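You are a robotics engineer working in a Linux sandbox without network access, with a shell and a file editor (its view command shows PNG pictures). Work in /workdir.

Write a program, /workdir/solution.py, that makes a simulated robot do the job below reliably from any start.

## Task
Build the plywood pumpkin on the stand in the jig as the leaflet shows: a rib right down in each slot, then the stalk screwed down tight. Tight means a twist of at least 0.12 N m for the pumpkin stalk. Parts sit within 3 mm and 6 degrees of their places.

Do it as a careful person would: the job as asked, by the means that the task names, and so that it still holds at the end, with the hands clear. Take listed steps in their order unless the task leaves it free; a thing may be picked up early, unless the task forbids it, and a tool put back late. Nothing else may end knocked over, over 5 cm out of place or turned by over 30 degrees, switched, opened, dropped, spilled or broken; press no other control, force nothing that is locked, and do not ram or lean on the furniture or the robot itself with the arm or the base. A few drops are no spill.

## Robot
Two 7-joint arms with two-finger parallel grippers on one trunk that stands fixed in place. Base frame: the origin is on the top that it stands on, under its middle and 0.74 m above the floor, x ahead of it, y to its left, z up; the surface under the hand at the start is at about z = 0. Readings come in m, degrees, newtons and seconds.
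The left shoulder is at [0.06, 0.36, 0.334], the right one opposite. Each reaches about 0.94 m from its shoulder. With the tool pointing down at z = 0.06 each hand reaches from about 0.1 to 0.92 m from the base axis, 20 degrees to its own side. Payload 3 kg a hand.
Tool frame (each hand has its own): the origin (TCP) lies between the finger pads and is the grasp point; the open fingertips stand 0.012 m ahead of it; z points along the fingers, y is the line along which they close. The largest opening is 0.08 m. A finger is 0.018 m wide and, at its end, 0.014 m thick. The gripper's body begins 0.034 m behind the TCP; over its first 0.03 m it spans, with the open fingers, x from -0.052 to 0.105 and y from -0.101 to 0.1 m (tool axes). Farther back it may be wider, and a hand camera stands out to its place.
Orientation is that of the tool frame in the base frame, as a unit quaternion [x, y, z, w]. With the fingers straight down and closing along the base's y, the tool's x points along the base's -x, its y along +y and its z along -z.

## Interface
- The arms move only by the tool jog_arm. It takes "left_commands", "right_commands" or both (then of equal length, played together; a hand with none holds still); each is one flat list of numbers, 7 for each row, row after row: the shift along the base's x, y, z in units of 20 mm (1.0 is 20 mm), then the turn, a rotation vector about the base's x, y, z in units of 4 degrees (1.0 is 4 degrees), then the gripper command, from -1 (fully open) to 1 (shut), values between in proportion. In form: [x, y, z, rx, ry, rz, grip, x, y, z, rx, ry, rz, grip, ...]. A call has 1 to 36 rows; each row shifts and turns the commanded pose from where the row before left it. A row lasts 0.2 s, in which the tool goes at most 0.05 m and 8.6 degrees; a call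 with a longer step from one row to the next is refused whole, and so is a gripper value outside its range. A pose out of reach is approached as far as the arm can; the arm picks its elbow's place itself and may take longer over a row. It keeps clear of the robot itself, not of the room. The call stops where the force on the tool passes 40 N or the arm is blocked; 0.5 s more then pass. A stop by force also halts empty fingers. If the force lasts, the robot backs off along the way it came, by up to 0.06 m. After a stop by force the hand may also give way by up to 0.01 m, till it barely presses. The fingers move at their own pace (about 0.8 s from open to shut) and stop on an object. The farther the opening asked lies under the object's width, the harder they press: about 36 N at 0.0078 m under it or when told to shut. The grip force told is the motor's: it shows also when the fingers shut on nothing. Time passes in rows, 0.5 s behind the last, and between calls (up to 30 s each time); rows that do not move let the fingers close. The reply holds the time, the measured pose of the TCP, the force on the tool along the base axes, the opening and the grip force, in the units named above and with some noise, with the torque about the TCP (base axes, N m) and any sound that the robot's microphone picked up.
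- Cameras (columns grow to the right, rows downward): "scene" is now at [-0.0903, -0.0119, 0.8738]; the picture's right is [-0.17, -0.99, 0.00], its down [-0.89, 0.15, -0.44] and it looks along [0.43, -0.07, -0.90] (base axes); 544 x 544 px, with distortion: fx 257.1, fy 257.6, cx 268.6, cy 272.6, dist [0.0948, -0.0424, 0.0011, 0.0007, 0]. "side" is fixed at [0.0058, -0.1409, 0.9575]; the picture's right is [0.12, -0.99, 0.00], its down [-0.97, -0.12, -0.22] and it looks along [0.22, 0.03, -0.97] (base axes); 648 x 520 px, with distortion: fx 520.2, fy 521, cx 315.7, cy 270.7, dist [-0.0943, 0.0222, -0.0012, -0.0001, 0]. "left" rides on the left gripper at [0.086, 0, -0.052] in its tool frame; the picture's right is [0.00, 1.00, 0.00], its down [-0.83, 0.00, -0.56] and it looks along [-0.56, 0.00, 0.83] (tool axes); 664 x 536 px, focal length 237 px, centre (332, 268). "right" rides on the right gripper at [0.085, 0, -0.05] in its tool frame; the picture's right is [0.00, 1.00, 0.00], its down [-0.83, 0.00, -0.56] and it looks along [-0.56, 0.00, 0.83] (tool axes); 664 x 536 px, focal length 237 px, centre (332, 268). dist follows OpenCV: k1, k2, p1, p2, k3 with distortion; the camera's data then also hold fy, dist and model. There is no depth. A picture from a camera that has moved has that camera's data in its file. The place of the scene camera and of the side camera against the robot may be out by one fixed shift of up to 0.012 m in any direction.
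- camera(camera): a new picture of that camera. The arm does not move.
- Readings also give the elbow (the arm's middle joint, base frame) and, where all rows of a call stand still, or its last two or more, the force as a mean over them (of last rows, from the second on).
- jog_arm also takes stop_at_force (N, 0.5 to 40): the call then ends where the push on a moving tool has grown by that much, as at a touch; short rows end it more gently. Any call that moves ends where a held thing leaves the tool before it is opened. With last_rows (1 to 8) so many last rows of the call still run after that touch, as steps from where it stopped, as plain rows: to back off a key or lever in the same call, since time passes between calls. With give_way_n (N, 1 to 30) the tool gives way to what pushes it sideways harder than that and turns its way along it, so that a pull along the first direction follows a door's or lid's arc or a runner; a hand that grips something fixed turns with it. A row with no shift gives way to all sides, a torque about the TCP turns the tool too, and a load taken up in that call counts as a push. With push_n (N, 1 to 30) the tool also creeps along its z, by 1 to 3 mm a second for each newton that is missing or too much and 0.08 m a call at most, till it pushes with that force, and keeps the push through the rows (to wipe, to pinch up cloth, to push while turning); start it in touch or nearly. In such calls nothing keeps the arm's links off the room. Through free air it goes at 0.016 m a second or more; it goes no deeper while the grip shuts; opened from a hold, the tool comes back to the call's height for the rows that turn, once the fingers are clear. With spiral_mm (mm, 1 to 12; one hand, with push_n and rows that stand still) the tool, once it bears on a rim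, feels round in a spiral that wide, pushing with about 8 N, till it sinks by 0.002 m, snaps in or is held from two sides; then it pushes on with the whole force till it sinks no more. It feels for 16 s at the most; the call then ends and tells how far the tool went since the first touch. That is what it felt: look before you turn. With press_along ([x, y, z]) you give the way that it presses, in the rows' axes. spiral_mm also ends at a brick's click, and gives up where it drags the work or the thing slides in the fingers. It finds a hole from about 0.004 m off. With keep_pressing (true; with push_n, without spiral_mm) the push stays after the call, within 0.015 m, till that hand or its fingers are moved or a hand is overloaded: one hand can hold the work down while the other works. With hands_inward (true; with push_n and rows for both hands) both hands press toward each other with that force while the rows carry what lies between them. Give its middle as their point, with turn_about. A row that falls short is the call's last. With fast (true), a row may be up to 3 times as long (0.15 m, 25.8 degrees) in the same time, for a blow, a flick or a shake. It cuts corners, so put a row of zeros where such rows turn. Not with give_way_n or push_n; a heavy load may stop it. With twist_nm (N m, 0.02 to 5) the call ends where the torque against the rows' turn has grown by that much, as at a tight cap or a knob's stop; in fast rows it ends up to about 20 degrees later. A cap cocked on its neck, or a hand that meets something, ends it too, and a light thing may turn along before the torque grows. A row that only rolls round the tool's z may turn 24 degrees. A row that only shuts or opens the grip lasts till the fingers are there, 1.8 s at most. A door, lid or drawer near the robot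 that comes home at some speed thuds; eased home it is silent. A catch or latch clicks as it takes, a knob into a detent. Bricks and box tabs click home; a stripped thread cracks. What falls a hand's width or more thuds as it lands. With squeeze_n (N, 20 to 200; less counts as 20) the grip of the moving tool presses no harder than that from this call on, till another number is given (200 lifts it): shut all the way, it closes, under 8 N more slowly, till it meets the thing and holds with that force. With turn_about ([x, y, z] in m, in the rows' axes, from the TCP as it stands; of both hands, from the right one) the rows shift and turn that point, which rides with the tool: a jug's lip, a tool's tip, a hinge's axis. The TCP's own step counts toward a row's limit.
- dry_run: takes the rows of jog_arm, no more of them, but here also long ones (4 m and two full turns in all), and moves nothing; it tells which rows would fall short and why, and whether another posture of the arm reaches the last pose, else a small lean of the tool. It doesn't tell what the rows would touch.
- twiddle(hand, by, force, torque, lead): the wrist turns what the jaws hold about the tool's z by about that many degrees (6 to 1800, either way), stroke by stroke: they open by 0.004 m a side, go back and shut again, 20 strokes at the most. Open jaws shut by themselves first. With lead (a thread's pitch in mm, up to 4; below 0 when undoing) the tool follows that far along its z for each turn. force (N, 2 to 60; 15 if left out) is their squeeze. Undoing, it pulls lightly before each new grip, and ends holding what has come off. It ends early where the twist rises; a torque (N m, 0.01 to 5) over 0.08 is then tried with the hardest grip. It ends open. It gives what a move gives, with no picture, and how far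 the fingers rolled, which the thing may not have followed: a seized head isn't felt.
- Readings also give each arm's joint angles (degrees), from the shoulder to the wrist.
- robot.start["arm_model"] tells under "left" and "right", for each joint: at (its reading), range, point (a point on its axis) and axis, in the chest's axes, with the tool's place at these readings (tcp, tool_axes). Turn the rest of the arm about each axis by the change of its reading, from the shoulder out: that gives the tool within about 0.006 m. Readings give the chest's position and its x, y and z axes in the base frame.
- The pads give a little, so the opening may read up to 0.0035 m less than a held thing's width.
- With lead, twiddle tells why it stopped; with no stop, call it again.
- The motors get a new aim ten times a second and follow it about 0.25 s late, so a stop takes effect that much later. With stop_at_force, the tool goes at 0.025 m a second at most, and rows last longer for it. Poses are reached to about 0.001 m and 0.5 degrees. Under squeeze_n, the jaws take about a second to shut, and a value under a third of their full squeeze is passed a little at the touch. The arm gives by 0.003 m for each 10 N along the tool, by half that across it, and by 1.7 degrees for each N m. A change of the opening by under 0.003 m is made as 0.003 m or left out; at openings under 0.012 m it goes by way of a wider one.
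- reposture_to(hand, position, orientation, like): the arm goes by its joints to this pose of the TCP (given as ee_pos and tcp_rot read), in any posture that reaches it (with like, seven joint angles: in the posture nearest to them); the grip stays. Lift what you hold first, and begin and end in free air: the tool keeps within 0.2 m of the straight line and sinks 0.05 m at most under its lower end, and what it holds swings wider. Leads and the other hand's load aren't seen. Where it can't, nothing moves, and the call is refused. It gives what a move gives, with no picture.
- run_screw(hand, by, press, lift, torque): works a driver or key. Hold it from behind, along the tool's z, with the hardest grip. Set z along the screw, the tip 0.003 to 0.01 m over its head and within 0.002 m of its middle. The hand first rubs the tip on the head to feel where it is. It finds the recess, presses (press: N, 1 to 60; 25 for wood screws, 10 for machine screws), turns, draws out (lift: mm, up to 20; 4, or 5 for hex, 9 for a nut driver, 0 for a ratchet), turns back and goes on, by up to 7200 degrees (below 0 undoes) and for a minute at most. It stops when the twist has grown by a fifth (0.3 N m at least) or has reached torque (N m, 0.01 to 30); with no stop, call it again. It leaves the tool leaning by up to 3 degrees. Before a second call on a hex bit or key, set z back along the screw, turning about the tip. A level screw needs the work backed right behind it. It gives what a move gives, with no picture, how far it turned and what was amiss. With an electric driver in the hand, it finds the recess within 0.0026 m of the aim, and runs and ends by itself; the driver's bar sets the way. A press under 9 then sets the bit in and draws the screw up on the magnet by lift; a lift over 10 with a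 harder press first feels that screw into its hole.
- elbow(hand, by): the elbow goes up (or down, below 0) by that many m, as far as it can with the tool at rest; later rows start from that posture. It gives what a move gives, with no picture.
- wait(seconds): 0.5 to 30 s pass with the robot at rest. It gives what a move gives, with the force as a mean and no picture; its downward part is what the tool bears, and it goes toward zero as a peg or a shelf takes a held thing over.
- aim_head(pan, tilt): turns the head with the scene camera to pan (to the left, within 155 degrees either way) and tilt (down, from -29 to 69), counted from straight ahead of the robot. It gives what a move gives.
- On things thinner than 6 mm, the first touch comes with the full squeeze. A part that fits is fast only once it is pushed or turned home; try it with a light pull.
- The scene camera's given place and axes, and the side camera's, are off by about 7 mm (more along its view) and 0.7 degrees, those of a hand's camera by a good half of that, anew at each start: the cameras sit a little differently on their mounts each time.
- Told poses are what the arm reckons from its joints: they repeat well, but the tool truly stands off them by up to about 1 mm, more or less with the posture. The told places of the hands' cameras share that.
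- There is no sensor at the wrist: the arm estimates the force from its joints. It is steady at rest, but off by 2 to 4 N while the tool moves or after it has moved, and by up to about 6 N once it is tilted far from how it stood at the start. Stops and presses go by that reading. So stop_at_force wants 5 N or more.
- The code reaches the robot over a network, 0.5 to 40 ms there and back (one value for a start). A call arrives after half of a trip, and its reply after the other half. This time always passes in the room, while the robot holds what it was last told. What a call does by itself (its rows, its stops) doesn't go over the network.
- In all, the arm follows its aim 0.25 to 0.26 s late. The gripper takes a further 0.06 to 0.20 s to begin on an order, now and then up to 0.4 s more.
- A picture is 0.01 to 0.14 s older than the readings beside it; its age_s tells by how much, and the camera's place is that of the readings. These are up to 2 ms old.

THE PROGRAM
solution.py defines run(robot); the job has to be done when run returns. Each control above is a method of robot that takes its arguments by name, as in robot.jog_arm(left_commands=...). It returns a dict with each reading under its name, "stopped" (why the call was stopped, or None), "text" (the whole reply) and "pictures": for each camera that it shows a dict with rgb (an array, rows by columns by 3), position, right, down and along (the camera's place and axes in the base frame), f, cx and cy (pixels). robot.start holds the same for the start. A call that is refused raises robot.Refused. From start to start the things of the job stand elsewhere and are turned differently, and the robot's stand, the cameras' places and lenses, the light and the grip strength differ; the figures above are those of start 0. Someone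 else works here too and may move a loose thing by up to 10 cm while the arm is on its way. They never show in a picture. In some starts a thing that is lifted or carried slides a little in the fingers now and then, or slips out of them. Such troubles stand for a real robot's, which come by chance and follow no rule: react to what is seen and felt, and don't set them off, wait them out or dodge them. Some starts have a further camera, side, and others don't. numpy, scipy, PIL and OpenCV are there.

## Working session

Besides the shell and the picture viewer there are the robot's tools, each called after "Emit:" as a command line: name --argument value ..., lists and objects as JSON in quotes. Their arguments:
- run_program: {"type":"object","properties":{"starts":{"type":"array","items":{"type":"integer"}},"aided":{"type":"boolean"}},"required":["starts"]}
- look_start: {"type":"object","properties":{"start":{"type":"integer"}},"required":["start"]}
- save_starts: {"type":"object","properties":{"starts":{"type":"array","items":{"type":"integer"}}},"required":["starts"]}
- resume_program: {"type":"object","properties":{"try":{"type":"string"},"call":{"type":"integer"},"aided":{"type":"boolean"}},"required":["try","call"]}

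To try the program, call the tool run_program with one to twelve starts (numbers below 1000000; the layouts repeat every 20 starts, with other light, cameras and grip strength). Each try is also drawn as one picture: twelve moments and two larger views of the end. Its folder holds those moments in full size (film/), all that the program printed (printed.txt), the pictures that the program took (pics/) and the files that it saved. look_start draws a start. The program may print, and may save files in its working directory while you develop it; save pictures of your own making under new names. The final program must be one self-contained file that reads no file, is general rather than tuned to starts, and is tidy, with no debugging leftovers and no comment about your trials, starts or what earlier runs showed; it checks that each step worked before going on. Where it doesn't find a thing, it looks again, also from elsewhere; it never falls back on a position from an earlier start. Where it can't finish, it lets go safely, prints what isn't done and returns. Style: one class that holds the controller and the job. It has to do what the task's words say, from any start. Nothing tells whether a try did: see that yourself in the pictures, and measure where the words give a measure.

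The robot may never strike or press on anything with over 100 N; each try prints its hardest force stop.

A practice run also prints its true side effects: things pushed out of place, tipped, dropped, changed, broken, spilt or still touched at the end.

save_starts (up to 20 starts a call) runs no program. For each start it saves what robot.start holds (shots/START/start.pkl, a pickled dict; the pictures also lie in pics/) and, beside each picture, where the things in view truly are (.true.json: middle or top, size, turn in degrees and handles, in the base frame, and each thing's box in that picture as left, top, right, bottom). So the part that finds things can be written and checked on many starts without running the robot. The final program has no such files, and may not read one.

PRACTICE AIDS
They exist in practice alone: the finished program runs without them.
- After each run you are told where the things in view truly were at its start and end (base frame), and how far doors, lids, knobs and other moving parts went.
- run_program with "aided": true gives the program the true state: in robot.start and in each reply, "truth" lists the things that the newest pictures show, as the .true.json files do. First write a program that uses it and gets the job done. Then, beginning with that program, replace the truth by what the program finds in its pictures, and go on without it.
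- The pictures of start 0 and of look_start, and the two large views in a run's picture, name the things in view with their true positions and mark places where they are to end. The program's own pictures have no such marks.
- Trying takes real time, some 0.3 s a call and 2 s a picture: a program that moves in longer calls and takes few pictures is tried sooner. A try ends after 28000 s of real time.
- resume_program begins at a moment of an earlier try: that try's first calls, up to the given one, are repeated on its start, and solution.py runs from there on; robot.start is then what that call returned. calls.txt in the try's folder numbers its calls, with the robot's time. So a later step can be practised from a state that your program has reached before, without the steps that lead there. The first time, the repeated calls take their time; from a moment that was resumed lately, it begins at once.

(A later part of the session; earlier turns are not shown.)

```bash
cd /workdir && sed -n 1,580p ctl.py
```

```text
# ---------------------------------------------------------------- the job

LOOKOUTS = [((0.30, -0.05, 0.36), -45), ((0.28, -0.15, 0.33), 10), ((0.36, 0.10, 0.36), -85),
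            ((0.40, -0.20, 0.36), -170), ((0.38, 0.22, 0.36), 0), ((0.50, 0.00, 0.40), -90)]
CLEAR_HEIGHT = 0.185
APPROACH = 0.055
HOVER = 0.045
OUTBOARD = pose_of([0.02, 0, 0])  # a rib's foot passes the hub only this far out from its slot
LEAD_IN = 0.0116
# Rounds of tries at a slot, in mm: the tenon outward, the tongue outward, and both sideways.
PECKS = ([(0, 0, 0), (0, 0, 0), (-0.3, -0.3, 0.4), (-0.3, -0.3, -0.4)],
         [(0, 0, 0), (0.6, 0.8, 0), (0, 0.3, 0.9), (0, 0.3, -0.9), (-0.8, 0, 0)],
         [(1.5, 1.6, 0), (0, 1.6, 0), (3, 2, 0), (-1.6, 1.2, 0), (-3, 1, 0)])
TOUCHING = -0.0015
BRUSH = 0.02  # how far a hand may push the light leaflet back to get at a dropped part
ENOUGH_NM, AIMED_NM = 0.18, 0.3  # the stalk needs 0.12 N m; the rest allows for the error of the torque reading


class PumpkinBuilder:
    """Works with one arm at a time, led by that arm's hand camera; the other arm waits out of the way."""

    def __init__(self, robot):
        self.robot, self.state = robot, robot.start
        self.arms = [make_arm(robot.start, name) for name in ('left', 'right')]
        for arm in self.arms:
            arm.aim = self.tool(arm)
        self.columns = [arm.shoulder for arm in self.arms] + [np.array(robot.start['chest position'])]
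        self.heights, self.room_ahead = np.full(ROOM.shape[:2], UNSEEN, np.float32), 0.63
        self.stand, self.stalk, self.leaflet, self.leaflet_limit, self.fixtures = None, None, None, None, []
        self.racked, self.loose, self.seated = [], [], {}
        self.last_place, self.tried, self.spots_used = None, [], []
        self.twist = 0.0

    # ---- moving

    def call(self, name, aim=None, **arguments):
        """Works a control. The hand scatters round its aim, so the aim is kept for as long as readings bear it out."""
        self.state = getattr(self.robot, name)(**arguments)
        self.arm.aim = self.tool()
        if aim is not None and not self.state['stopped']:
            miss = offset(aim, self.tool())
            if np.linalg.norm(miss[:3]) < 1.6 * MM and np.linalg.norm(miss[3:]) < 0.7 * DEG:
                self.arm.aim = nudged(aim, 0.2 * miss)
        return self.state['stopped']

    def reading(self, name):
        return self.state[f'{self.arm.name}_{name}']

    def tool(self, arm=None):
        name = (arm or self.arm).name
        return pose_of(self.state[name + '_ee_pos'], Rotation.from_quat(self.state[name + '_tcp_rot']).as_matrix())

    def holding(self):
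        return self.arm.held is not None and self.reading('gripper_width') > 0.004

    def other_arm(self):
        return self.arms[self.arm is self.arms[0]]

    def path(self, goals, step, step_degrees):
        poses = [self.arm.aim]
        for goal in goals:
            poses += way(poses[-1], goal, step, step_degrees)
        return poses

    def commands(self, poses):
        """The rows that lead from each of the poses to the next."""
        rows = [[*((b - a)[:3, 3] / 0.02), *(Rotation.from_matrix(b[:3, :3] @ a[:3, :3].T).as_rotvec() / DEG / 4),
                 1 - self.arm.opening / 0.04] for a, b in zip(poses, poses[1:])]
        return {self.arm.name + '_commands': np.ravel(rows).round(5).tolist()}

    def is_at(self, goal):
        miss = offset(goal, self.tool())
        return np.linalg.norm(miss[:3]) < 0.004 and np.linalg.norm(miss[3:]) < 2.5 * DEG

    def move(self, *goals, step=0.03, step_degrees=7, **options):
        """Goes through the goals in straight lines. Tells whether the hand arrived."""
        poses = self.path(goals, step, step_degrees)
        for first in range(0, len(poses) - 1, 36):
            part = poses[first:first + 37]
            if self.call('jog_arm', part[-1], **self.commands(part), **options):
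                break
        return self.is_at(goals[-1])

    def feel(self, *goals, force, step=0.005):
        """Goes slowly, and stops at a touch."""
        return self.move(*goals, step=step, step_degrees=3, stop_at_force=force)

    def jaws(self, opening):
        self.arm.opening = opening
        if opening:
            self.arm.held = None
        self.move(self.arm.aim)

    def dry_run(self, goals, step=0.1, step_degrees=40):
        try:
            return self.robot.dry_run(**self.commands(self.path(goals, step, step_degrees)))['text']
        except self.robot.Refused:
            return ''

    def in_reach(self, goals):
        return 'every row is in reach' in self.dry_run(goals)

    def can_get_to(self, pose):
        verdict = self.dry_run([pose], 4, 360)
        return 'every row is in reach' in verdict or 'another posture' in verdict

    def load_points(self, arm=None):
        """Points on what the hand holds, in the tool's axes."""
        arm = arm or self.arm
        return apply(arm.held, arm.rim) if arm.held is not None else np.zeros((0, 3))

    def bulk(self, arm=None):
        """Points on the hand and on its load, in the tool's axes."""
        return np.vstack([hand_points(0.08), self.load_points(arm)])

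    def lifted(self, pose, height=CLEAR_HEIGHT):
        """The pose, raised if need be till the hand and its load are wholly above that height."""
        lowest = apply(pose, self.bulk())[:, 2].min()
        return raised(pose, max(0.0, height - lowest))

    def rise(self, height=CLEAR_HEIGHT):
        """Goes straight up, but also forward if the elbow would else swing out to the side or the trunk is near."""
        goal = self.lifted(self.tool(), height)
        if self.is_at(goal):
            return True
        goals = np.array([shifted(goal, [ahead, 0, 0]) for ahead in np.arange(0, 0.2, 0.03)])
        gaps = np.minimum(elbow_gap(self.arm, solve_arm(self.arm, goals, self.reading('joint angles')[2:3])[0][:, 0]),
                          self.room_ahead - apply_each(goals, self.bulk())[..., 0].max(1))
        top, clear = goals[gaps.clip(None, 0).argmax()], self.lifted(self.tool(), 0.135)
        twisted = abs(self.reading('joint angles')[4]) > 80  # straight moves would then swing the elbow out
        if twisted and self.move(clear) and self.in_reach([top]):
            note('TWISTED')  # DEV
            if self.reposture(np.array(self.reading('joint angles')), top):
                return True
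        if self.move(max(way(self.tool(), goal, 0.06, 90)[0], clear, key=lambda pose: pose[2, 3]), top):
            return True
        return 'out of reach' in self.state['text'] and goal[0, 3] < 0.25 and self.move(goals[4])

    def swing_is_free(self, *stops):
        """Whether the arm, turning its joints evenly from each posture to the next, keeps clear of everything."""
        postures = np.vstack([np.linspace(start, end, 20) for start, end in zip(stops, stops[1:])])
        space, other = self.space(), self.other_arm()
        hands = apply_each(arm_frames(self.arm, postures)[2], self.bulk()[::2])
        beside = cKDTree(apply(self.tool(other), self.bulk(other))).query(hands, distance_upper_bound=0.03)[0]
        gaps = np.array([elbow_gap(self.arm, postures),
                         self.arm.elbow_room - (self.arm.side * hands[..., 1]).max(1),
                         self.room_ahead - hands[..., 0].max(1),
                         (hands[..., 2] - np.minimum(height_at(space.heights, hands), TALLEST)).min(1) - 0.015,
                         clearance(hands, space.things) - 0.015,
                         beside.min(1) - 0.02])
        return (gaps.min(1) > gaps[:, [0, -1]].min(1).clip(None, 0) - 0.002).all()

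    def route(self, start, end):
        """The postures on a free way to the end: straight, or with the upper arm drawn back. None if there is none."""
        detours = [[(start + end) / 2 - [0, back, 0, 0, 0, 0, 0], end] for back in (10, 20, 30)]
        return next((stops for stops in [[end], *detours] if self.swing_is_free(start, *stops)), None)

    def reposture(self, posture, pose=None):
        """Goes by the joints to the posture, or to a pose in the posture nearest to it. Tells whether it did."""
        pose = arm_frames(self.arm, posture[None])[2][0] if pose is None else pose
        try:
            self.arm.blocked = bool(self.call('reposture_to', pose, hand=self.arm.name, like=posture.tolist(),
                                              position=pose[:3, 3].tolist(),
                                              orientation=Rotation.from_matrix(pose[:3, :3]).as_quat().tolist()))
        except self.robot.Refused:
            return False
        return self.is_at(pose) and not self.arm.blocked

    def turn_joints(self, posture, pose=None):
        """Goes by the joints at one go; in stages if the upper arm has too far to unwind for that."""
        stages = np.linspace(self.reading('joint angles'), posture, 5)
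        if self.reposture(posture, pose):
            return True
        wound = abs(stages[0, 2] - posture[2]) > 60 and not self.arm.blocked
        wound and note('STAGES')  # DEV
        return wound and all(self.reposture(stage) for stage in stages[1:-1]) and self.reposture(posture, pose)

    def swing(self, posture, pose=None):
        """Goes by the joints to the pose, in that posture; by way of the rest if there is no straighter way."""
        for stops in ([posture], [REST, posture]):
            stops = [np.array(self.reading('joint angles')), *stops]
            routes = [self.route(start, end) for start, end in zip(stops, stops[1:])]
            (len(stops) > 2 or routes[0] is None or len(routes[0]) > 1) and note('via', [r and len(r) for r in routes], stops[0].round(), posture.round())  # DEV
            if all(routes):
                if all(map(self.turn_joints, sum(routes, [])[:-1])) and self.turn_joints(posture, pose):
                    return True
                if self.arm.blocked:
                    break
        return False

    def overhead(self, goal, height):
        """A pose over everything with a free, straight way down to the goal. None if the arm gets to none."""
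        for ahead in (0, 0.06, 0.12):
            above = shifted(self.lifted(goal, height), [ahead, 0, 0])
            descent = apply_each(np.array(way(above, goal, 0.01, 90)), self.bulk())
            if (not ahead or self.gap(np.vstack(descent), self.space()) > 0) and self.can_get_to(above):
                return above
        return None

    def travel(self, *goals):
        """Goes over everything to the first goal, in a posture from which the arm can go on through the others."""
        loaded, self.arm.blocked, swung = self.holding(), False, False
        for height in (CLEAR_HEIGHT, TALLEST + 0.02) if self.can_get_to(goals[-1]) else ():
            above = None if swung else self.overhead(goals[0], height)
            if above is None:
                break
            postures, strain = solve_arm(self.arm, np.array([above, *goals]))
            strain = strain.max(0)
            for index in np.argsort(strain)[:min(3, np.isfinite(strain).sum())]:
                if self.arm.blocked or not self.rise(height) or self.holding() != loaded:
                    return False
                if self.swing(postures[0, index], above):
                    if self.in_reach(goals):
                        return self.is_at(goals[0]) or self.move(goals[0])
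                    swung = True
        return False

    def rest(self):
        """Takes the hand high up to the arm's own side."""
        pose = arm_frames(self.arm, REST[None])[2][0]
        if not (self.is_at(pose) or any(self.rise(height) and self.swing(REST) for height in (CLEAR_HEIGHT, 0.35))):
            note('RESTJOG')  # DEV
            self.move(pose_of(pose[:3, 3] * [1.1, 0.85, 0.7], self.tool()[:3, :3]))
            self.swing(REST)

    def use(self, arm):
        """Sends the working arm to its rest if the other one is wanted."""
        if arm is not self.arm:
            self.rest()
            self.arm = arm

    # ---- planning

    def things(self, but=None):
        parts = [self.stand, self.stalk, self.leaflet, *self.racked, *self.loose, *self.seated.values(), *self.fixtures]
        return [thing for thing in parts if thing is not None and thing is not but]

    def space(self, but=None):
        """What is in the way: the things of known shape, and a map of heights for all else."""
        return Record(things=self.things(but), heights=fenced(self.heights, self.things(), self.columns))

    @staticmethod
    def gap(points, space):
        """The least room round the points; below TOUCHING they would meet something."""
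        above = (points[:, 2] - height_at(space.heights, points)).min()
        return above if above < TOUCHING else clearance(points, space.things, 0.005)

    def costs(self, arm, poses, points, space, approach=0.0):
        """How hard each pose is for an arm whose hand takes up the points, and the way to it; inf if impossible."""
        poses = np.array(poses)
        hands = apply_each(poses, points[::2])
        from_robot = np.min([np.linalg.norm(hands[..., :2] - column[:2], axis=2).min(1) for column in self.columns], 0)
        costs = (0.105 - from_robot).clip(0) / 0.002 + (lean_of(poses) - 35).clip(0) / 5
        costs[(from_robot < 0.06) | ((hands[..., 2] - height_at(space.heights, hands)).min(1) < TOUCHING)] = np.inf
        possible = np.flatnonzero(np.isfinite(costs))
        if not len(possible):
            return costs
        postures, strain = solve_arm(arm, poses[possible])
        if elbow_gap(arm, REST) < 0.1:
            overhead = solve_arm(arm, np.array([self.lifted(pose) for pose in poses[possible]]))[0]
            strain[elbow_gap(arm, overhead) < 0] = np.inf
        costs[possible] += strain.min(1)
        soft = [thing for thing in space.things if thing is self.leaflet]
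        firm = Record(things=[self.leaflet_limit if thing is self.leaflet else thing for thing in space.things],
                      heights=space.heights)
        for index, links in zip(possible, link_points(arm, postures[np.arange(len(possible)), strain.argmin(1)])):
            taken = np.vstack([links, apply(poses[index], points)])
            gap = self.gap(taken, firm) if costs[index] < np.inf else -1
            if gap > TOUCHING and approach:
                entry = backed(poses[index], approach)
                steps = np.array([backed(poses[index], approach / 2), entry, raised(entry, 0.04), raised(entry, 0.09)])
                taken = np.vstack([taken, *apply_each(steps, points)])
                gap = self.gap(taken, firm)
            brushing = (0.003 - clearance(taken, soft)).clip(0) / 0.0008 if gap > TOUCHING else np.inf
            costs[index] += max(0, 0.003 - gap) / 0.002 + brushing
        return costs

    def hold_costs(self, arm, pose, holds, space):
        """How hard it is for the arm to take, or let go of, a part at that pose by each of the holds."""
< truncated lines 283-331 >
... gaps, rcond=None)[0]
        axes = Rotation.from_matrix([tool[:3, :3].T @ told[:3, :3] for tool, told in arm.sightings]).mean()
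        skew = np.r_[solution[3:], 0]
        for view in views:
            view.told = shifted(view.told, arm.skew - skew)
        arm.eye, arm.skew = pose_of(solution[:3], axes.as_matrix()), skew

    def look_from(self, poses):
        """A view from each of the poses that the hand gets to."""
        return [self.look() for pose in poses if self.travel(pose)]

    def look_round(self, point, height, back, count, arms=None):
        """Views of a point from several sides, by the working arm unless the other gets round it much better."""
        yaws, space = np.arange(0, 360, 15), self.space()
        poses = [hand_pose([*point[:2], height] - turn(UP, yaw) @ [back, 0, 0], yaw) for yaw in yaws]
        rings = [(arm, self.costs(arm, poses, hand_points(0.08), space) < 5) for arm in arms or self.arms]
        arm, usable = max(rings, key=lambda ring: ring[1].sum() * (2 if ring[0] is self.arm else 1))
        self.use(arm)
        chosen = list(np.flatnonzero(usable))
        while len(chosen) > count:
            gaps = (np.roll(yaws[chosen], -1) - np.roll(yaws[chosen], 1)) % 360
            del chosen[gaps.argmin()]
        return self.look_from(poses[index] for index in chosen)

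    def see_stand(self, views, also):
        stand = make_thing(STAND, self.stand.pose, [1.5, 1.5, 0.4], [0.08, 0.08, 0.8])
        fit(views, [stand], [*self.things(but=self.stand), *also])
        note('stand', pm(offset(self.stand.pose, stand.pose)), round(stand.match, 2), round(stand.seen))  # DEV
        return stand

    def follow_stand(self, views, also=()):
        """Brings the stand, which has some play in its jig, and the ribs in it up to date."""
        stand = self.see_stand(views, also)
        if stand.match > 0.5:
            for rib in self.seated.values():
                rib.pose = stand.pose @ inverse(self.stand.pose) @ rib.pose
            self.stand = stand
        return stand.match > 0.5

    def follow_leaflet(self, views):
        """Brings the leaflet, which slides at a touch, up to date."""
        if self.leaflet:
            leaflet = make_thing(LEAFLET, self.leaflet.pose, [8, 8, 0.3], [0.1, 0.1, 3])
            fit(views, [leaflet], self.things(but=self.leaflet), reaches=(12, 8, 6, 4, 3, 2))
            note('leaflet', pm(offset(self.leaflet.pose, leaflet.pose)), round(leaflet.match, 2))  # DEV
            if leaflet.match > 0.55:
                self.leaflet = leaflet

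    # ---- getting ready

    def survey(self):
        """Finds the stand, learns from several views of it how each hand's camera sits, and finds the parts."""
        for self.arm in self.arms:
            self.rise(0.35)
        self.use(self.arms[0])
        for position, yaw in LOOKOUTS:
            views = self.look_from([hand_pose(position, yaw)])
            first = find_stand(views[0], position, 0.4) if views else None
            if first and self.calibrate(views, first):
                break
        else:
            raise RuntimeError('the stand was not found')
        self.take_stock(views)
        self.use(self.arms[1])
        if not any(self.calibrate([], self.stand) for _ in range(2)):
            raise RuntimeError('the second hand did not see the stand')
        note('survey', pm(self.arm.mount), pp(self.stand.pose), round(self.stand.match, 2))  # DEV

    def take_stock(self, views):
        middle = self.last_place = self.stand.pose[:3, 3]
        self.racked = find_standing_ribs(views, middle, 0.36, [self.stand])
        fit(views, self.things(), reaches=(2, 2), calibrate=True)
        self.fixtures = [Record(shape=RACK, pose=rib.pose) for rib in self.racked]
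        self.fixtures.append(Record(shape=JIG, pose=self.stand.pose))
        self.room_ahead = max(self.room_ahead, table_depth(self.heights) - 0.01)
        for arm in self.arms:
            arm.elbow_room = max(arm.elbow_room, table_width(self.heights, arm.side) - 0.05)
        self.leaflet = find_leaflet(views, middle, self.things())
        self.leaflet_limit = self.leaflet and Record(shape=LEAFLET, pose=self.leaflet.pose @ pose_of([BRUSH, 0, 0]))
        self.stalk = find_stalk(views, middle, 0.45, self.things())
        note('survey', len(views), pm(self.arm.mount), pp(self.stand.pose), [round(t.match, 2) for t in [self.stand, *self.racked]], self.stalk and pp(self.stalk.pose), self.leaflet and (pp(self.leaflet.pose), round(self.leaflet.match, 2)), [round(a.elbow_room, 2) for a in self.arms])  # DEV

    def calibrate(self, views, first):
        """Looks at the stand from all sides, far and near, and fits the stand and the camera's mount together."""
        middle = first.pose[:3, 3] * [1, 1, 0]
        level = pose_of(middle, turn(UP, heading(first.pose[:, 0])))
        self.stand = make_thing(STAND, level, [20, 20, 0.05], [0.05, 0.05, 5])
        views += self.look_round(middle, 0.36, 0.15, 2 + 3 * len(views), [self.arm])
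        views += self.look_round(middle, 0.2, 0.025, 4, [self.arm])
        found = [(view, find_stand(view, middle, 0.12)) for view in views]
        found = [(view, stand) for view, stand in found if stand]
        if len(found) < 4:
            return False
        views[:] = [view for view, _ in found]
        self.learn_eye(views)
        for view, stand in found:
            alike = stand.pose if stand.pose[:3, 0] @ level[:3, 0] > 0 else stand.pose @ spin(180)
            view.error = offset(view.told, level @ inverse(alike) @ view.told)
        fit(views, [self.stand], self.racked, reaches=(3, 2, 2), calibrate=True)
        if self.stand.match < 0.6:
            self.arm.mount = np.zeros(6)
        return self.stand.match >= 0.6

    # ---- taking and leaving parts

    def times_tried(self, plan):
        """About how often that arm has already gone for a loose part with such a hold."""
        alike = np.repeat([0.02, 35 * DEG], 3)
        return sum(np.exp(-np.sum((offset(old.hold.pose, plan.hold.pose) / alike) ** 2))
                   for old in self.tried if old.arm is plan.arm)

    def go_for(self, plans):
        """Takes the hand over the part by the cheapest plan that works, and gives that plan. None if none does."""
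        plans = [plan for plan in plans if plan.cost < np.inf]
        for plan in sorted(plans, key=lambda plan: plan.cost + 10 * self.times_tried(plan))[:80]:
            self.use(plan.arm)
            self.arm.opening = plan.hold.opening
            pick = plan.pose @ plan.hold.pose
            if self.travel(backed(pick, APPROACH), pick):
                note('plan', plan.arm.name, round(plan.cost, 1), 'hold', pp(plan.hold.pose), plan.hold.opening, 'lean', round(lean_of(pick)), self.reading('joint angles'))  # DEV
                return plan
        return None

    def grip(self, pose, hold, rim):
        """Feels its way on to a part and shuts the fingers. Tells whether the part is in them."""
        pick = pose @ hold.pose
        self.jaws(hold.opening)
        self.feel(backed(pick, 0.03), backed(pick, 0.005), force=9)
        if self.is_at(backed(pick, 0.005)):
            self.feel(backed(pick, -hold.touch), force=6, step=0.002)
            if self.state['stopped']:
                self.move(raised(self.tool(), 0.001))
        if self.is_at(pick):
            self.jaws(0)
            if hold.widths[0] < self.reading('gripper_width') < hold.widths[1]:
                self.arm.held, self.arm.rim, self.arm.gape = inverse(self.tool()) @ pose, rim, hold.opening
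                self.last_place = apply(pose, rim.mean(0))
                return True
            self.jaws(hold.opening)
        note('NOGRIP', pm(offset(pick, self.tool())))  # DEV
        self.feel(backed(pick, APPROACH), force=12)
        return False

    def lift_out(self):
        """Lifts a gripped part, having drawn it aside if something hangs over it. Tells whether it came free."""
        start, things = self.tool(), self.things()
        points = apply(start, np.vstack([hand_points(NARROW)[::3], self.load_points()]))

        def cost(aside):
            steps = np.vstack([np.linspace(0, aside, 6)[2:], aside + np.arange(0.006, 0.13, 0.006)[:, None] * UP])
            lacking = (steps[:, 2] / 8).clip(0, 0.005) - clearance(points + steps[:, None], things, 0.005)
            return lacking.clip(0).sum() + np.linalg.norm(aside[:2]) / 4

        aside = min(np.vstack([0.008 * UP, *(ring(radius, 8, 12) for radius in (12, 25, 40))]), key=cost)
        aside[:2].any() and note('ASIDE', np.round(aside * 1000))  # DEV
        return self.feel(shifted(start, aside), shifted(start, aside + 0.035 * UP), force=12)

    def let_go(self, opening):
        self.jaws(opening)
        self.move(backed(self.tool(), APPROACH), step=0.02)

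    def drag_plans(self, part, rim, core):
        """Ways to press shut fingers on a part, over a point of its core, and draw it to where there is more room."""
        space, around, rim, plans = self.space(), self.space(but=part), apply(part.pose, rim), []
        tops = apply(part.pose, core)[:, None] + np.arange(0, 0.05, MM)[:, None] * UP
        tops = tops[np.arange(len(tops)), (clearance(tops[:, :, None], [part]) > 0.002).argmax(1)]
        drags = [turn(UP, yaw) @ [length, 0, 0] for yaw, length in product(range(0, 360, 15), (0.025, 0.05, 0.08))]
        drags = [drag for drag in drags if self.gap(np.vstack([rim + share * drag + 0.007 * UP for share
                                                               in np.linspace(0, 1, 12)]), around) > -0.003]
        if not drags:
            return plans
        clouds = np.array(drags)[:, None] + rim.mean(0) * [1, 1, 0] + HAND_ROOM
        free = (clouds[..., 2] > height_at(around.heights, clouds)) & (clearance(clouds[:, :, None], around.things) > 0)
        starts = [(pose_of(top), press) for top, press in product(tops, PRESSES)]
        tools = np.array([pose @ press.pose for pose, press in starts])
        choices = np.argsort(-free.mean(1))[:8]
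        for arm in self.arms:
            entering = self.costs(arm, tools, hand_points(0), space, APPROACH) + [press.cost for _, press in starts]
            for index in np.argsort(entering)[:min(40, np.isfinite(entering).sum())]:
                swept = [shifted(tools[index], part * drags[choice] / 3) for choice in choices for part in (1, 2, 3)]
                costs = self.costs(arm, swept, hand_points(0), around).reshape(-1, 3).max(1)
                costs -= 100 * free[choices].mean(1)
                plans.append(Record(cost=entering[index] + costs.min(), arm=arm, drag=drags[choices[costs.argmin()]],
                                    pose=starts[index][0], hold=starts[index][1]))
        note('drag plans', len(drags), np.round(sorted(p.cost for p in plans if p.cost < np.inf)[:4], 1))  # DEV
        return plans

    def drag(self, part, rim, core):
        """Draws a part that can't be gripped into the open with the fingertips. Tells whether a way was found."""
        plan = self.go_for(self.drag_plans(part, rim, core))
        if plan:
            self.tried.append(plan)
            self.last_place, start = apply(part.pose, rim.mean(0)) + plan.drag / 2, plan.pose @ plan.hold.pose
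            self.jaws(0)
            if self.feel(backed(start, 0.004), force=9):
                self.feel(start, raised(start, -0.008), force=6, step=0.002)
            note('DRAG', np.round(plan.drag, 3), pm(offset(start, self.tool())), self.state['stopped'])  # DEV
            if np.linalg.norm((self.tool() - start)[:3, 3]) < 0.01:
                pressing = dict(push_n=7, press_along=[0, 0, -1]) if self.state['stopped'] else {}
                self.move(shifted(self.tool(), plan.drag), step=0.005, stop_at_force=15 if pressing else 9, **pressing)
            self.feel(raised(self.tool(), 0.006), backed(raised(self.tool(), 0.006), APPROACH), force=12)
        return plan is not None

    def free_spots(self):
        """Bare places on the table where a hand can work at ease, the best first; those used before rank lower."""
        spots, space = table_grid([0.28, 0], 0.3, 0, 0.03).reshape(-1, 3), self.space()
        spots = spots[cKDTree(np.array(self.columns) * [1, 1, 0]).query(spots)[0] > 0.195]
        room = np.cumprod([[self.gap(spot + ring(radius, 2, 24), space) > 0 for spot in spots]
                           for radius in (10, 25, 35, 50, 65, 80, 100)], 0).sum(0)
        merit = room - np.abs(spots[:, 0] - 0.25) / 0.16
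        for used in self.spots_used:
            merit -= 3 * (np.linalg.norm((spots - used)[:, :2], axis=1) < 0.05)
        best = np.argsort(-merit)[:40]
        poses = [hand_pose(spot + 0.02 * UP, yaw) for spot in spots[best] for yaw in range(0, 360, 30)]
        ease = [self.costs(arm, poses, hand_points(WIDE), space).reshape(len(best), -1) < 4 for arm in self.arms]
        return spots[best[np.argsort(-merit[best] - 7 * np.mean(ease, 2).max(0))[:8]]]

    def put_down(self, axis):
        """Sets the held part on a bare place, with the axis (in the part's axes) as near to upright as can be."""
        points, load, puts = hand_points(max(WIDE, self.arm.gape)), self.load_points(), []
        for spot, yaw, most in product(self.free_spots(), range(0, 360, 30), (50, 40, 30, 20)):
            plumb = hand_pose(0, yaw)[:3, :3]
            swing = Rotation.align_vectors([UP], [plumb @ self.arm.held[:3, :3] @ axis])[0].as_rotvec()
            angle = np.linalg.norm(swing) / DEG + 1e-9
            rotation = Rotation.from_rotvec(swing * min(1, most / angle)).as_matrix() @ plumb
            lowest = (np.vstack([load, points]) @ rotation[2]).min()
            put = pose_of(spot - [*(rotation @ load.mean(0))[:2], lowest], rotation)
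            puts.append((max(0, angle - most) / 3 + len(puts) / 200, put))
        costs = self.costs(self.arm, [put for _, put in puts], points, self.space(), APPROACH) + [c for c, _ in puts]
        for index in np.argsort(costs)[:min(12, np.isfinite(costs).sum())]:
            put = puts[index][1]
            if not self.holding() or self.travel(raised(put, 0.015), put):
                note('put down', pp(put @ self.arm.held), 'lean', round(lean_of(put)), round(costs[index], 1))  # DEV
                break
        self.lower_and_let_go()
        self.spots_used.append(self.last_place)

    def lower_and_let_go(self):
        """Lowers the held part straight down till it or the hand touches, and leaves it there."""
        if self.holding():
            self.feel(raised(self.tool(), -apply(self.tool(), hand_points(WIDE))[:, 2].min()), force=5, step=0.003)
        self.last_place = apply(self.tool(), self.load_points().mean(0))
        self.let_go(max(WIDE, self.arm.gape))

    # ---- finding ribs

    def check_rib(self, slot, views):
        """Whether the views show a rib right down in the slot."""
        self.seated.pop(slot, None)
        rib = make_thing(SLOTTED_RIB, self.slot_pose(slot), [0.5, 0.7, 4], [0.6, 0.4, 0.6], TENON)
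```

```bash
cd /workdir && sed -n 955,1200p ctl.py
```

```text
            note('LOST', np.round(self.last_place, 3))  # DEV
            self.let_go(NARROW)

    def ribs_are_down(self):
        """Checks all the slots once more from several sides."""
        views = self.look_round(self.stand.pose[:3, 3], 0.22, 0.06, 3)
        self.follow_stand(views)
        return all([self.check_rib(int(slot), views) for slot in SLOT_HEADINGS])

    def set_ribs(self):
        for _ in range(24):
            if not self.empty_slots() and self.ribs_are_down():
                return
            self.deliver_rib(self.fetch_rib())
        raise RuntimeError('the ribs would not go into their slots')

    # ---- the stalk

    def search_stalk(self):
        """Looks for the stalk round where it was last, then round the stand and to both sides; closely if in doubt."""
        middle, self.stalk, found = self.stand.pose[:3, 3], None, []
        for place in (self.last_place, middle * [0.5, 1, 1], middle, middle + [-0.1, 0.3, 0], middle + [0, -0.28, 0]):
            views = self.look_round(place, 0.28, 0.08, 3)
            found.append(find_stalk(views, place, 0.35, self.things()) if views else None)
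            if 0 < match_of(found[-1]) < 0.8:
                spot = found[-1].pose[:3, 3]
                near = self.look_round(spot, 0.17 + spot[2] / 2, 0.05, 3)
                found.append(find_stalk((near + views)[:3], spot, 0.06, self.things()))
            if max(map(match_of, found)) > 0.62:
                break
        self.stalk = max(found, key=match_of)
        if not self.stalk:
            raise RuntimeError('the stalk was not found')
        note('stalk at', pp(self.stalk.pose), round(self.stalk.match, 2))  # DEV

    def stalk_plans(self):
        """Ways to grip the stalk: along its axis if there is room for the hand, else as nearly so as can be."""
        pose, space = self.stalk.pose, self.space()
        pose = pose @ spin(heading(pose[2]))
        return [Record(cost=cost + hold.cost + (arm is not self.arms[0]) * 3, arm=arm, pose=pose, hold=hold)
                for arm in self.arms
                for hold, cost in zip(STALK_HOLDS, self.hold_costs(arm, pose, STALK_HOLDS, space))]

    def make_room(self):
        """Lays aside a rib that keeps the hand from a fallen stalk. Tells whether there was a way to do so."""
        stalk, space = apply(self.stalk.pose, STALK_RIM), self.space()
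        plan = self.go_for([Record(cost=cost + hold.cost, arm=arm, pose=rib.pose, hold=hold, slot=slot)
                            for (slot, rib), arm in product(self.seated.items(), self.arms)
                            if clearance(stalk, [rib]) < 0.015
                            for hold, cost in zip(TOP_HOLDS, self.hold_costs(arm, rib.pose, TOP_HOLDS, space))])
        if plan and self.grip(plan.pose, plan.hold, RIB_RIM):
            note('MAKEROOM', plan.slot)  # DEV
            del self.seated[plan.slot]
            if self.feel(raised(self.tool(), HOVER), force=12):
                self.draw_rib_back(plan.slot)
                self.lay_rib_down()
            else:
                self.let_go(NARROW)
            self.search_rib()
            self.last_place = self.stalk.pose[:3, 3]
        return plan is not None

    def take_stalk(self, plan):
        """Grips the stalk, if it is still as it was seen. Tells whether it is in the fingers."""
        before, self.stalk, self.last_place = self.stalk.pose, None, plan.pose[:3, 3]
        standing = before[2, 2] > 0.99
        seen = fit_stalk([self.look()], before, self.things(), [3, 3, 0.5] if standing else 2, 0.3 if standing else 2)
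        note('stalk near', seen and (pp(seen.pose), round(seen.match, 2)))  # DEV
        return seen and self.grip(shifted(plan.pose, (seen.pose - before)[:3, 3]), plan.hold, STALK_RIM)

    def see_held_stalk(self):
        """Looks at the stalk in the fingers and notes how it sits there. Gives the view, or None if it is gone."""
        if not self.holding():
            return None
        view = self.look()
        expected = view.tool @ self.arm.held
        stalk = fit_stalk([view], expected, [], 1.5, 1.5, reaches=(4, 3, 2))
        if match_of(stalk) < 0.65:
            guess = climb(stalk_score([view]), [expected], inverse(self.arm.held)[:3, 3], 4, [6, 6, 0])[0]
            stalk = max(stalk, fit_stalk([view], guess, [], 4, 6), key=match_of)
            note('STALK SLID')  # DEV
        if stalk:
            self.arm.held = inverse(view.tool) @ stalk.pose
            note('held stalk', pp(self.arm.held), round(stalk.match, 2))  # DEV
        return view

    def stalk_in_line(self):
        """Whether the stalk lies along the fingers, so that a roll of the wrist turns it about its own axis."""
        return self.holding() and lean_of(self.arm.held) < 6 and np.linalg.norm(self.arm.held[:2, 3]) < 0.004

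    def stalk_hand(self, height, yaw):
        """The hand's pose that holds the stalk upright over the stud, with its foot at that height."""
        plumb = hand_pose(0, yaw)[:3, :3]
        rotation = Rotation.align_vectors([UP], [plumb @ self.arm.held[:3, 2]])[0].as_matrix() @ plumb
        return pose_of(apply(self.stand.pose, height * UP) - rotation @ self.arm.held[:3, 3], rotation)

    def stalk_foot(self):
        """The held stalk's foot in the stand's axes."""
        return (inverse(self.stand.pose) @ self.tool() @ self.arm.held)[:3, 3]

    def centre_stalk(self, yaw):
        """Lowers the stalk to just over the stud, correcting by eye. Tells whether it is centred there."""
        for height in (0.137, 0.131, 0.131, 0.131, None):
            view = self.see_held_stalk()
            if not self.stalk_in_line():
                return False
            self.follow_stand([view], [Record(shape=STALK, pose=view.tool @ self.arm.held)])
            foot = self.stalk_foot()
            note('foot', np.round(foot * 1000, 1))  # DEV
            if height is None or (foot[2] < 0.133 and np.linalg.norm(foot[:2]) < 0.4 * MM):
                return np.linalg.norm(foot[:2]) < 1 * MM
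            self.move(self.stalk_hand(height, yaw), step=0.008, step_degrees=3)
        return False

    def start_stalk(self):
        """Sets the held stalk on the stud and starts its thread. Tells whether it took."""
        yaw = heading(self.stand.pose[:3, 3] - self.arm.shoulder) - 45 * self.arm.side + 50
        for _ in range(4):
            turning = [self.stalk_hand(0.125, yaw - angle) for angle in (0, 60, 120)]
            if not (self.travel(self.stalk_hand(0.15, yaw), *turning) and self.centre_stalk(yaw)):
                if self.stalk_in_line():
                    continue
                return False
            self.feel(self.stalk_hand(0.119, yaw), force=5, step=0.0015)
            note('ON', np.round(self.stalk_foot() * 1000, 1))  # DEV
            for _ in range(2):
                foot = self.tool()[:3, :3] @ self.arm.held[:3, 3]
                self.call('jog_arm', push_n=5, turn_about=foot.tolist(),
                          **self.commands([spin(-angle) for angle in range(0, 61, 12)]))
                note('turned', np.round(self.stalk_foot() * 1000, 1))  # DEV
            if not self.see_held_stalk():
                return False
            note('turned, seen', np.round(self.stalk_foot() * 1000, 1))  # DEV
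            if self.stalk_foot()[2] < 0.125 or not self.feel(raised(self.tool(), 0.008), force=6, step=0.002):
                return True
        return False

    def stalk_on_stud(self):
        """The stalk as it is seen on the stud from above. None if it is not there."""
        view = self.look()
        return max((fit_stalk([view], raised(self.stand.pose, (HUB_TOP + up) * MM), self.things(), [1, 1, 3], 0.5)
                    for up in (0, 6)), key=match_of)

    def torque(self):
        """The torque about the upright, with the hand at rest."""
        self.call('wait', self.arm.aim, seconds=0.5)
        return self.reading('torque')[2]

    def tighten_stalk(self):
        """Turns the stalk on, bit by bit, in the hardest grip. Gives the twist that goes as the fingers open."""
        self.jaws(0)
        slack = loaded = self.torque()
        for _ in range(20):
            self.move(self.arm.aim @ spin(0.5))
            loaded = self.torque()
            note('twist', round(loaded - slack, 2))  # DEV
            if loaded - slack > AIMED_NM:
                break
        self.jaws(WIDE)
        return loaded - self.torque()

    def screw_stalk(self):
        """Turns the stalk down and tight. Gives the twist reached, or 0 if the stalk is not then seen on the hub."""
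        for _ in range(6):
            stopped = self.call('twiddle', hand=self.arm.name, by=1800, force=15, torque=ENOUGH_NM, lead=1.0)
            note('twiddle', stopped, np.round(self.stalk_foot() * 1000, 1), self.reading('torque'))  # DEV
            if stopped:
                break
        twist = self.tighten_stalk() if 'twist' in (stopped or '') else 0.0
        self.last_place = self.stand.pose[:3, 3]
        self.let_go(WIDE)
        self.stalk = self.stalk_on_stud()
        down = self.stalk and (inverse(self.stand.pose) @ self.stalk.pose)[2, 3] < (HUB_TOP + 1.5) * MM
        return twist if down else 0.0

    def bring_stalk(self, ribs_in_doubt):
        """Takes the gripped stalk to the stud, unless it is on it. Tells whether it is ready to be screwed down."""
        foot = self.stalk_foot()
        if self.stalk_in_line() and np.linalg.norm(foot[:2]) < 2.5 * MM and foot[2] < 0.125:
            return True
        self.lift_out()
        return bool(self.see_held_stalk()) and self.stalk_in_line() and not ribs_in_doubt and self.start_stalk()

    def set_stalk(self):
        """A stalk that has fallen or lies close to the ribs is first set aside, and the ribs are checked again."""
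        if self.stalk:
            self.last_place = self.stalk.pose[:3, 3]
        self.use(self.arms[0])
        ribs_in_doubt = False
        for _ in range(12):
            self.search_stalk()
            close = np.linalg.norm((self.stalk.pose - self.stand.pose)[:2, 3]) < 0.13
            if ribs_in_doubt and not close:
                self.set_ribs()
            ribs_in_doubt, plan = close, self.go_for(self.stalk_plans())
            if plan is None:
                if not (self.drag(self.stalk, STALK_RIM, STALK_CORE) or self.make_room()):
                    raise RuntimeError('the stalk cannot be gripped where it lies')
                continue
            self.tried.append(plan)
            if self.take_stalk(plan) and self.bring_stalk(ribs_in_doubt):
                self.twist = self.screw_stalk()
                if self.twist > ENOUGH_NM:
                    return
            elif self.holding():
                self.put_down(UP)
            if self.arm.held is not None:
                self.last_place, ribs_in_doubt = self.tool()[:3, 3], True
                note('LOST stalk', np.round(self.last_place, 3))  # DEV
                self.let_go(WIDE)
        raise RuntimeError('the stalk would not go on')

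    # ---- all of it

    def leave(self):
        """Sets down whatever a hand still holds, and takes the hands away."""
        for self.arm in (self.arm, self.other_arm()):
            if self.holding():
                self.lower_and_let_go()
            self.rest()

    def run(self):
        try:
            self.survey()
            self.set_ribs()
            self.set_stalk()
            self.ribs_are_down()
        except Exception as trouble:  # whatever it was, the hands still have to let go and get clear
            print('Stopped:', trouble)
            print(traceback.format_exc()[-700:])  # DEV
        self.leave()
        missing, tight = len(SLOT_HEADINGS) - len(self.seated), self.twist > ENOUGH_NM
        print('Done:' if tight and not missing else 'Not done:',
              f'slots without a rib: {missing};' if missing else 'all ribs are down in their slots;',
              f'the stalk is tight ({self.twist:.2f} N m).' if tight else 'the stalk is not screwed down tight.')


def run(robot):
    PumpkinBuilder(robot).run()
```

```bash
cd /workdir && cat dev.py | head -120; ls runs/051_start203/pics/*.png | wc -l; grep -c camera runs/051_start203/calls.txt; sed -n 283,332p ctl.py
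```

```text
import pickle,glob,sys,time
exec(''.join(open('/workdir/'+n+'.py').read() for n in ('vis','kin','hold','ctl')))
np.set_printoptions(suppress=True,linewidth=190,legacy='1.25')
def pp(T): return f"{np.round(T[:3,3]*1000,1)} {np.round(Rotation.from_matrix(T[:3,:3]).as_euler('xyz',degrees=True),1)}"
def pm(m): return f"{np.round(m[:3]*1000,1)} {np.round(m[3:]/DEG,1)}"
def note(*a): print('   ',*a)
def spy(run,st=''):
    start,log=pickle.load(open(glob.glob(f'/workdir/runs/{run}*{st}/spy.pkl')[0],'rb')); return start,[None]+log
def spic(log,i,cam=None):
    P=log[i][2]['pictures']; p=dict(P[cam] if cam else next(iter(P.values()))); p['rgb']=cv2.imdecode(p['rgb'],-1); return p
def last_state(log,i):
    while 'left_ee_pos' not in log[i][2] or log[i][0]=='dry_run': i-=1
    return log[i][2]
def cams(log,name=None): return [i for i in range(1,len(log)) if log[i][0]=='camera' and name in (None,log[i][1]['camera'])]
class Fake:
    Refused=ValueError
    def __init__(s,start,log): s.start,s.log,s.i=start,log,0
    def camera(s,camera): return {'pictures':{camera:spic(s.log,s.i)}}
def builder(run,st=''):
    start,log=spy(run,st); return PumpkinBuilder(Fake(start,log)),log
def view(b,i):
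    b.robot.i=i; b.state=last_state(b.robot.log,i); b.arm=b.arms[b.robot.log[i][1]['camera']=='right']; return b.look()
def grid(ims,name,cols=3,labels=None):
    h=max(i.shape[0] for i in ims); w=max(i.shape[1] for i in ims); rows=-(-len(ims)//cols)
    out=np.zeros((rows*h,cols*w,3),np.uint8)
    for k,i in enumerate(ims):
        i=np.ascontiguousarray(i)
        if labels is not None: cv2.putText(i,str(labels[k]),(4,16),0,0.55,(255,255,0),2)
        out[k//cols*h:k//cols*h+i.shape[0],k%cols*w:k%cols*w+i.shape[1]]=i
    cv2.imwrite('/workdir/v/'+name+'.png',out[...,::-1])
def draw(view,things,others=(),scale=3,box=None,reach=2,gain=1.5):
    im=(255*(view.rgb/255.*gain).clip(0,1)**0.8).astype(np.uint8)
    cam=camera_of(view); E=[]
    for t in things:
        e=find_edges(view,cam,t,[o for o in [*things,*others] if o is not t],reach)
        if e: E.append((e,project(view,cam,apply(t.pose,e.points))))
    if box is None:
        if not E: return im
        P=np.vstack([p for _,p in E]); box=np.r_[(P.min(0)-12).clip(0),P.max(0)+12].astype(int)
    x0,y0,x1,y1=box; im=im[y0:y1,x0:x1]
    if scale>20: scale=scale/max(im.shape[:2])
    im=cv2.resize(im,None,fx=scale,fy=scale,interpolation=cv2.INTER_CUBIC)
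    for e,P in E:
        for p,f,m in zip(P,e.found,e.miss):
            q=((p-[x0,y0]+0.5)*scale-0.5)*16
            cv2.circle(im,(int(q[0]),int(q[1])),18,(0,255,0) if f and abs(m)<0.5 else (255,255,0) if f and abs(m)<1 else (255,0,255),-1,cv2.LINE_AA,4)
    return im
def joints(L,lo=1,hi=None,by=20):
    last={}
    for i in range(lo,hi or len(L)):
        n,k,r=L[i]
        if n in('jog_arm','twiddle','reposture_to','elbow'):
            h=k.get('hand') or ('left' if 'left_commands' in k else 'right'); q=np.array(r[h+'_joint angles'])
            if h not in last or np.abs(q-last[h]).max()>by:
                R=Rotation.from_quat(r[h+'_tcp_rot']).as_matrix(); last[h]=q
                print(i,h[0],np.round(np.array(r[h+'_ee_pos'])*1000).astype(int),int(heading(-R[:,0])),'lean',int(np.arccos(min(1,-R[2,2]))/DEG),q.round().astype(int),np.round(r[h+'_elbow'],2),[l[:150] for l in r['text'].split('\n') if 'reach' in l])
def surveyed(run,st='',both=True):
    """replays the survey from the pictures taken before the first narrowing of the jaws"""
    b,L=builder(run,st)
    end=next((i for i in range(1,len(L)) if L[i][0]=='jog_arm' and min(L[i][2]['left_gripper_width'],L[i][2]['right_gripper_width'])<0.06),len(L))
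    for name in ('left','right')[:1+both]:
        V=[view(b,i) for i in cams(L,name) if i<end]
        if not V: continue
        rest=[V[1:],[]] if name=='left' else [V,[]]
        b.look_round=lambda *a,**k: rest.pop(0)
        views=V[:1] if name=='left' else []
        b.calibrate(views,find_stand(V[0],V[0].tool[:3,3],0.4) if name=='left' else b.stand)
        if name=='left': b.take_stock(views); b.views=views
    del b.look_round
    return b,L
def true_rib(L,i): return [t for t in L[i][2]['truth'] if 'rib' in t['name']]
import json,os
def fpic(d,f):
    p=json.load(open(d+f[:-4]+'.json')); p={k:np.array(v) if isinstance(v,list) else v for k,v in p.items()}; p['rgb']=cv2.imread(d+f)[...,::-1].copy(); return p
def fviews(run,name='left'):
    """views from a final-build run's pictures (no calibration)"""
    d=f'/workdir/runs/{run}/pics/'; fs=sorted((f for f in os.listdir(d) if f.endswith(name+'.png') and not f.startswith('000')),key=lambda f:int(f.split('_')[0]))
    arm=Record(white=white_of(fpic(d,fs[0])),mount=np.zeros(6)); eye=pose_of([0.086,0,-0.052],Rotation.from_matrix(np.array([[0,1,0],[-.83,0,-.56],[-.56,0,.83]]).T).as_matrix())
    def mk(f):
        p=fpic(d,f); return make_view(p,arm,place_of(p),place_of(p)@inverse(eye),0.06)
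    return d,fs,arm,mk
168
164
        costs, tools = np.full(len(holds), np.inf), pose @ np.array([hold.pose for hold in holds])
        for opening in OPENINGS:
            chosen = np.flatnonzero((lean_of(tools) < 62) & [hold.opening == opening for hold in holds])
            if len(chosen):
                costs[chosen] = self.costs(arm, tools[chosen], hand_points(opening), space, APPROACH)
        return costs

    def slot_pose(self, slot):
        return self.stand.pose @ spin(slot)

    def empty_slots(self):
        """In an order that leaves low, free ways to the later ones."""
        first = min(SLOT_HEADINGS, key=lambda slot: abs(wrap(heading(self.slot_pose(slot)[:, 0]) - 30)))
        order = (first + np.array([0, 60, 120, -60, -120, -180])) % 360
        return [int(slot) for slot in order if slot not in self.seated]

    def slot_costs(self, arm, holds, but=None):
        """For each empty slot that no stray part lies across, how hard it is to put a rib in by each of the holds."""
        strays = [part for part in [*self.loose, self.stalk] if part and part is not but]
        space, costs = self.space(but), {}
        for slot in self.empty_slots():
            goal = self.slot_pose(slot)
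            if min(clearance(apply(raised(goal, up), RIB_RIM), strays) for up in (0, 0.02)) > 0.002:
                route = [raised(goal, CLEAR_HEIGHT) @ OUTBOARD, raised(goal, HOVER) @ OUTBOARD, goal]
                strain = solve_arm(arm, np.array([pose @ hold.pose for pose in route for hold in holds]))[1]
                awkward = np.isinf(strain.reshape(len(route), len(holds), -1).max(0).min(1))
                costs[slot] = self.hold_costs(arm, goal, holds, space) + 40 * awkward
        return costs

    # ---- looking

    def look(self):
        """A view of the hand's camera. The hand's pose in it comes from the picture's own, finer data."""
        arm = self.arm
        picture = self.robot.camera(camera=arm.name)['pictures'][arm.name]
        if arm.white is None:
            arm.white, arm.eye = white_of(picture), inverse(self.tool()) @ place_of(picture)
        arm.sightings.append((self.tool(), place_of(picture)))
        told = shifted(place_of(picture), -arm.skew)
        view = make_view(picture, arm, told, told @ inverse(arm.eye), self.reading('gripper_width'))
        carve(self.heights, view)
        return view

    def learn_eye(self, views):
        """Splits the camera's told place into its place on the hand and a fixed shift of the told place."""
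        arm = self.arm
        slopes = np.vstack([np.c_[tool[:3, :3], np.eye(3)[:, :2]] for tool, _ in arm.sightings])
        gaps = np.concatenate([(told - tool)[:3, 3] for tool, told in arm.sightings])
        solution = np.linalg.lstsq(slopes, gaps, rcond=None)[0]
        axes = Rotation.from_matrix([tool[:3, :3].T @ told[:3, :3] for tool, told in arm.sightings]).mean()
```

```bash
cd /workdir && grep -n "^def \|^[A-Z_]* *=" vis.py | sed -n 1,200p
```

```text
12:MM = 0.001
13:DEG = np.pi / 180
14:UP = np.array([0.0, 0.0, 1.0])
19:def pose_of(position=(0, 0, 0), rotation=np.eye(3)):
26:def poses_of(positions, rotation_vectors):
32:def turn(axis, degrees):
36:def spin(degrees):
40:def shifted(pose, by):
44:def inverse(pose):
48:def apply(pose, points):
52:def apply_each(poses, points):
56:def nudged(pose, step):
61:def offset(start, end):
67:def heading(vector):
71:def wrap(degrees, period=360):
75:def belief(shift_mm, turn_degrees, pivot=(0, 0, 0)):
85:def prism(rings, low, high, edges=('top', 'bottom', 'sides'), frame=np.eye(4), pitch=2.0):
117:def circle(radius, count=36, phase=0.0):
122:def box(x0, x1, y0, y1):
126:def turned(outline, degrees):
130:def depth_inside(solid, points):
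137:def hidden_by(solid, pose, points, eye, slack=0.35 * MM):
152:SLOT_HEADINGS = np.arange(30, 360, 60)
156:def stand_shape():
168:RIB_OUTLINE = np.array([
176:RIB_PLANE = pose_of(rotation=turn([1, 0, 0], 90))
177:RIB = [prism([RIB_OUTLINE], -3.97, 3.97, frame=RIB_PLANE)]
178:SLOTTED_RIB = RIB + [prism([box(15, 80, -25, 25)], 0, 20.5, [])]
180:STAND = stand_shape()
181:STALK = [prism([circle(25.05)], 0, 2.8, ['top', 'bottom']),
188:LEAFLET_FACE = pose_of([0, 0, 4 * MM], turn([0, 1, 0], -60))
189:LEAFLET = [prism([box(0, 300, -210, 210)], -4, 0, ['top'], LEAFLET_FACE, pitch=8),
193:def finger(side, opening):
202:TABLE_TINT = np.array([-0.135, 0, -0.135])
205:def white_of(picture):
214:def ramp(values, low, high):
218:def place_of(picture):
223:def make_view(picture, arm, told, tool, opening):
240:def camera_of(view):
244:def draw_solid(mask, corners):
253:def outline_of(view, camera, things):
264:def project(view, camera, points):
269:def in_picture(view, pixels, margin=4):
274:def read(image, pixels):
282:def visible(points, eye, things):
290:def visible_edges(view, camera, thing, others):
307:def find_edges(view, camera, thing, others, reach):
338:def edge_equations(view, camera, thing, edges):
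347:def make_thing(shape, pose, shift_mm, turn_degrees, pivot=(0, 0, 0)):
353:def match_of(thing):
357:def fit(views, things, others=(), reaches=(4, 3, 2), calibrate=False):
401:CELL = 2 * MM
404:def table_grid(middle, half, height, cell=CELL):
410:ROOM = table_grid([0.35, 0], 0.75, 0, ROOM_CELL)
413:def carve(heights, view):
423:def room_cells(points):
427:def height_at(heights, points):
432:def footprints(things):
441:def fenced(heights, things, columns):
452:def table_width(heights, side):
458:def table_depth(heights):
463:def clearance(points, things, enough=0.02):
482:def colour_at(views, colour, points):
492:def peaks(score, count, radius):
501:def best_turn(scores):
512:def correlate(image, points, weights):
521:def find_stand(view, middle, half):
545:def inner_points(solid, pitch, margin):
552:RIB_POINTS = inner_points(RIB[0], 6 * MM, 2 * MM)
555:def colour_share(views, thing, points, colour, others=()):
566:def find_standing_ribs(views, middle, half, others):
588:def overlap(view, camera, solid, pose, evidence):
597:def climb(score, poses, pivot, shift_mm, turn_degrees, rounds=10, count=100, keep=16):
613:def find_leaflet(views, middle, others):
634:def ends_met(rib):
640:def stray_orange(view, others):
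648:def orange_spots(views, middle, half, others, heights):
664:def rib_score(views, others):
680:RIB_CENTRE = RIB_POINTS.mean(0)
681:RIB_TURNS = np.array([pose_of(rotation=turn(UP, a) @ turn([1, 0, 0], b) @ turn([0, 1, 0], c)) @ pose_of(-RIB_CENTRE)
686:def laid_flat(pose):
692:def fit_rib(views, poses, others, shift_mm, turn_degrees, reaches=(5, 4, 3, 2, 2)):
707:def find_loose_rib(views, middle, others):
718:def find_held_rib(view, tool, expected, others):
727:def ring(radius, height, count):
731:DISC_POINTS = ring(21, 4, 16)
732:PEG_POINTS = np.vstack([ring(7, height, 5) for height in (20, 27, 34, 40)])
735:def fit_stalk(views, pose, others, shift_mm, tilt_degrees, reaches=(5, 3, 2)):
750:def stalk_score(views):
759:TIPPED_STALKS = [pose_of([-back * MM, 0, height * MM], turn([0, 1, 0], tilt))
763:def stalk_places(views, grid, others):
776:def find_stalk(views, middle, half, others):
```

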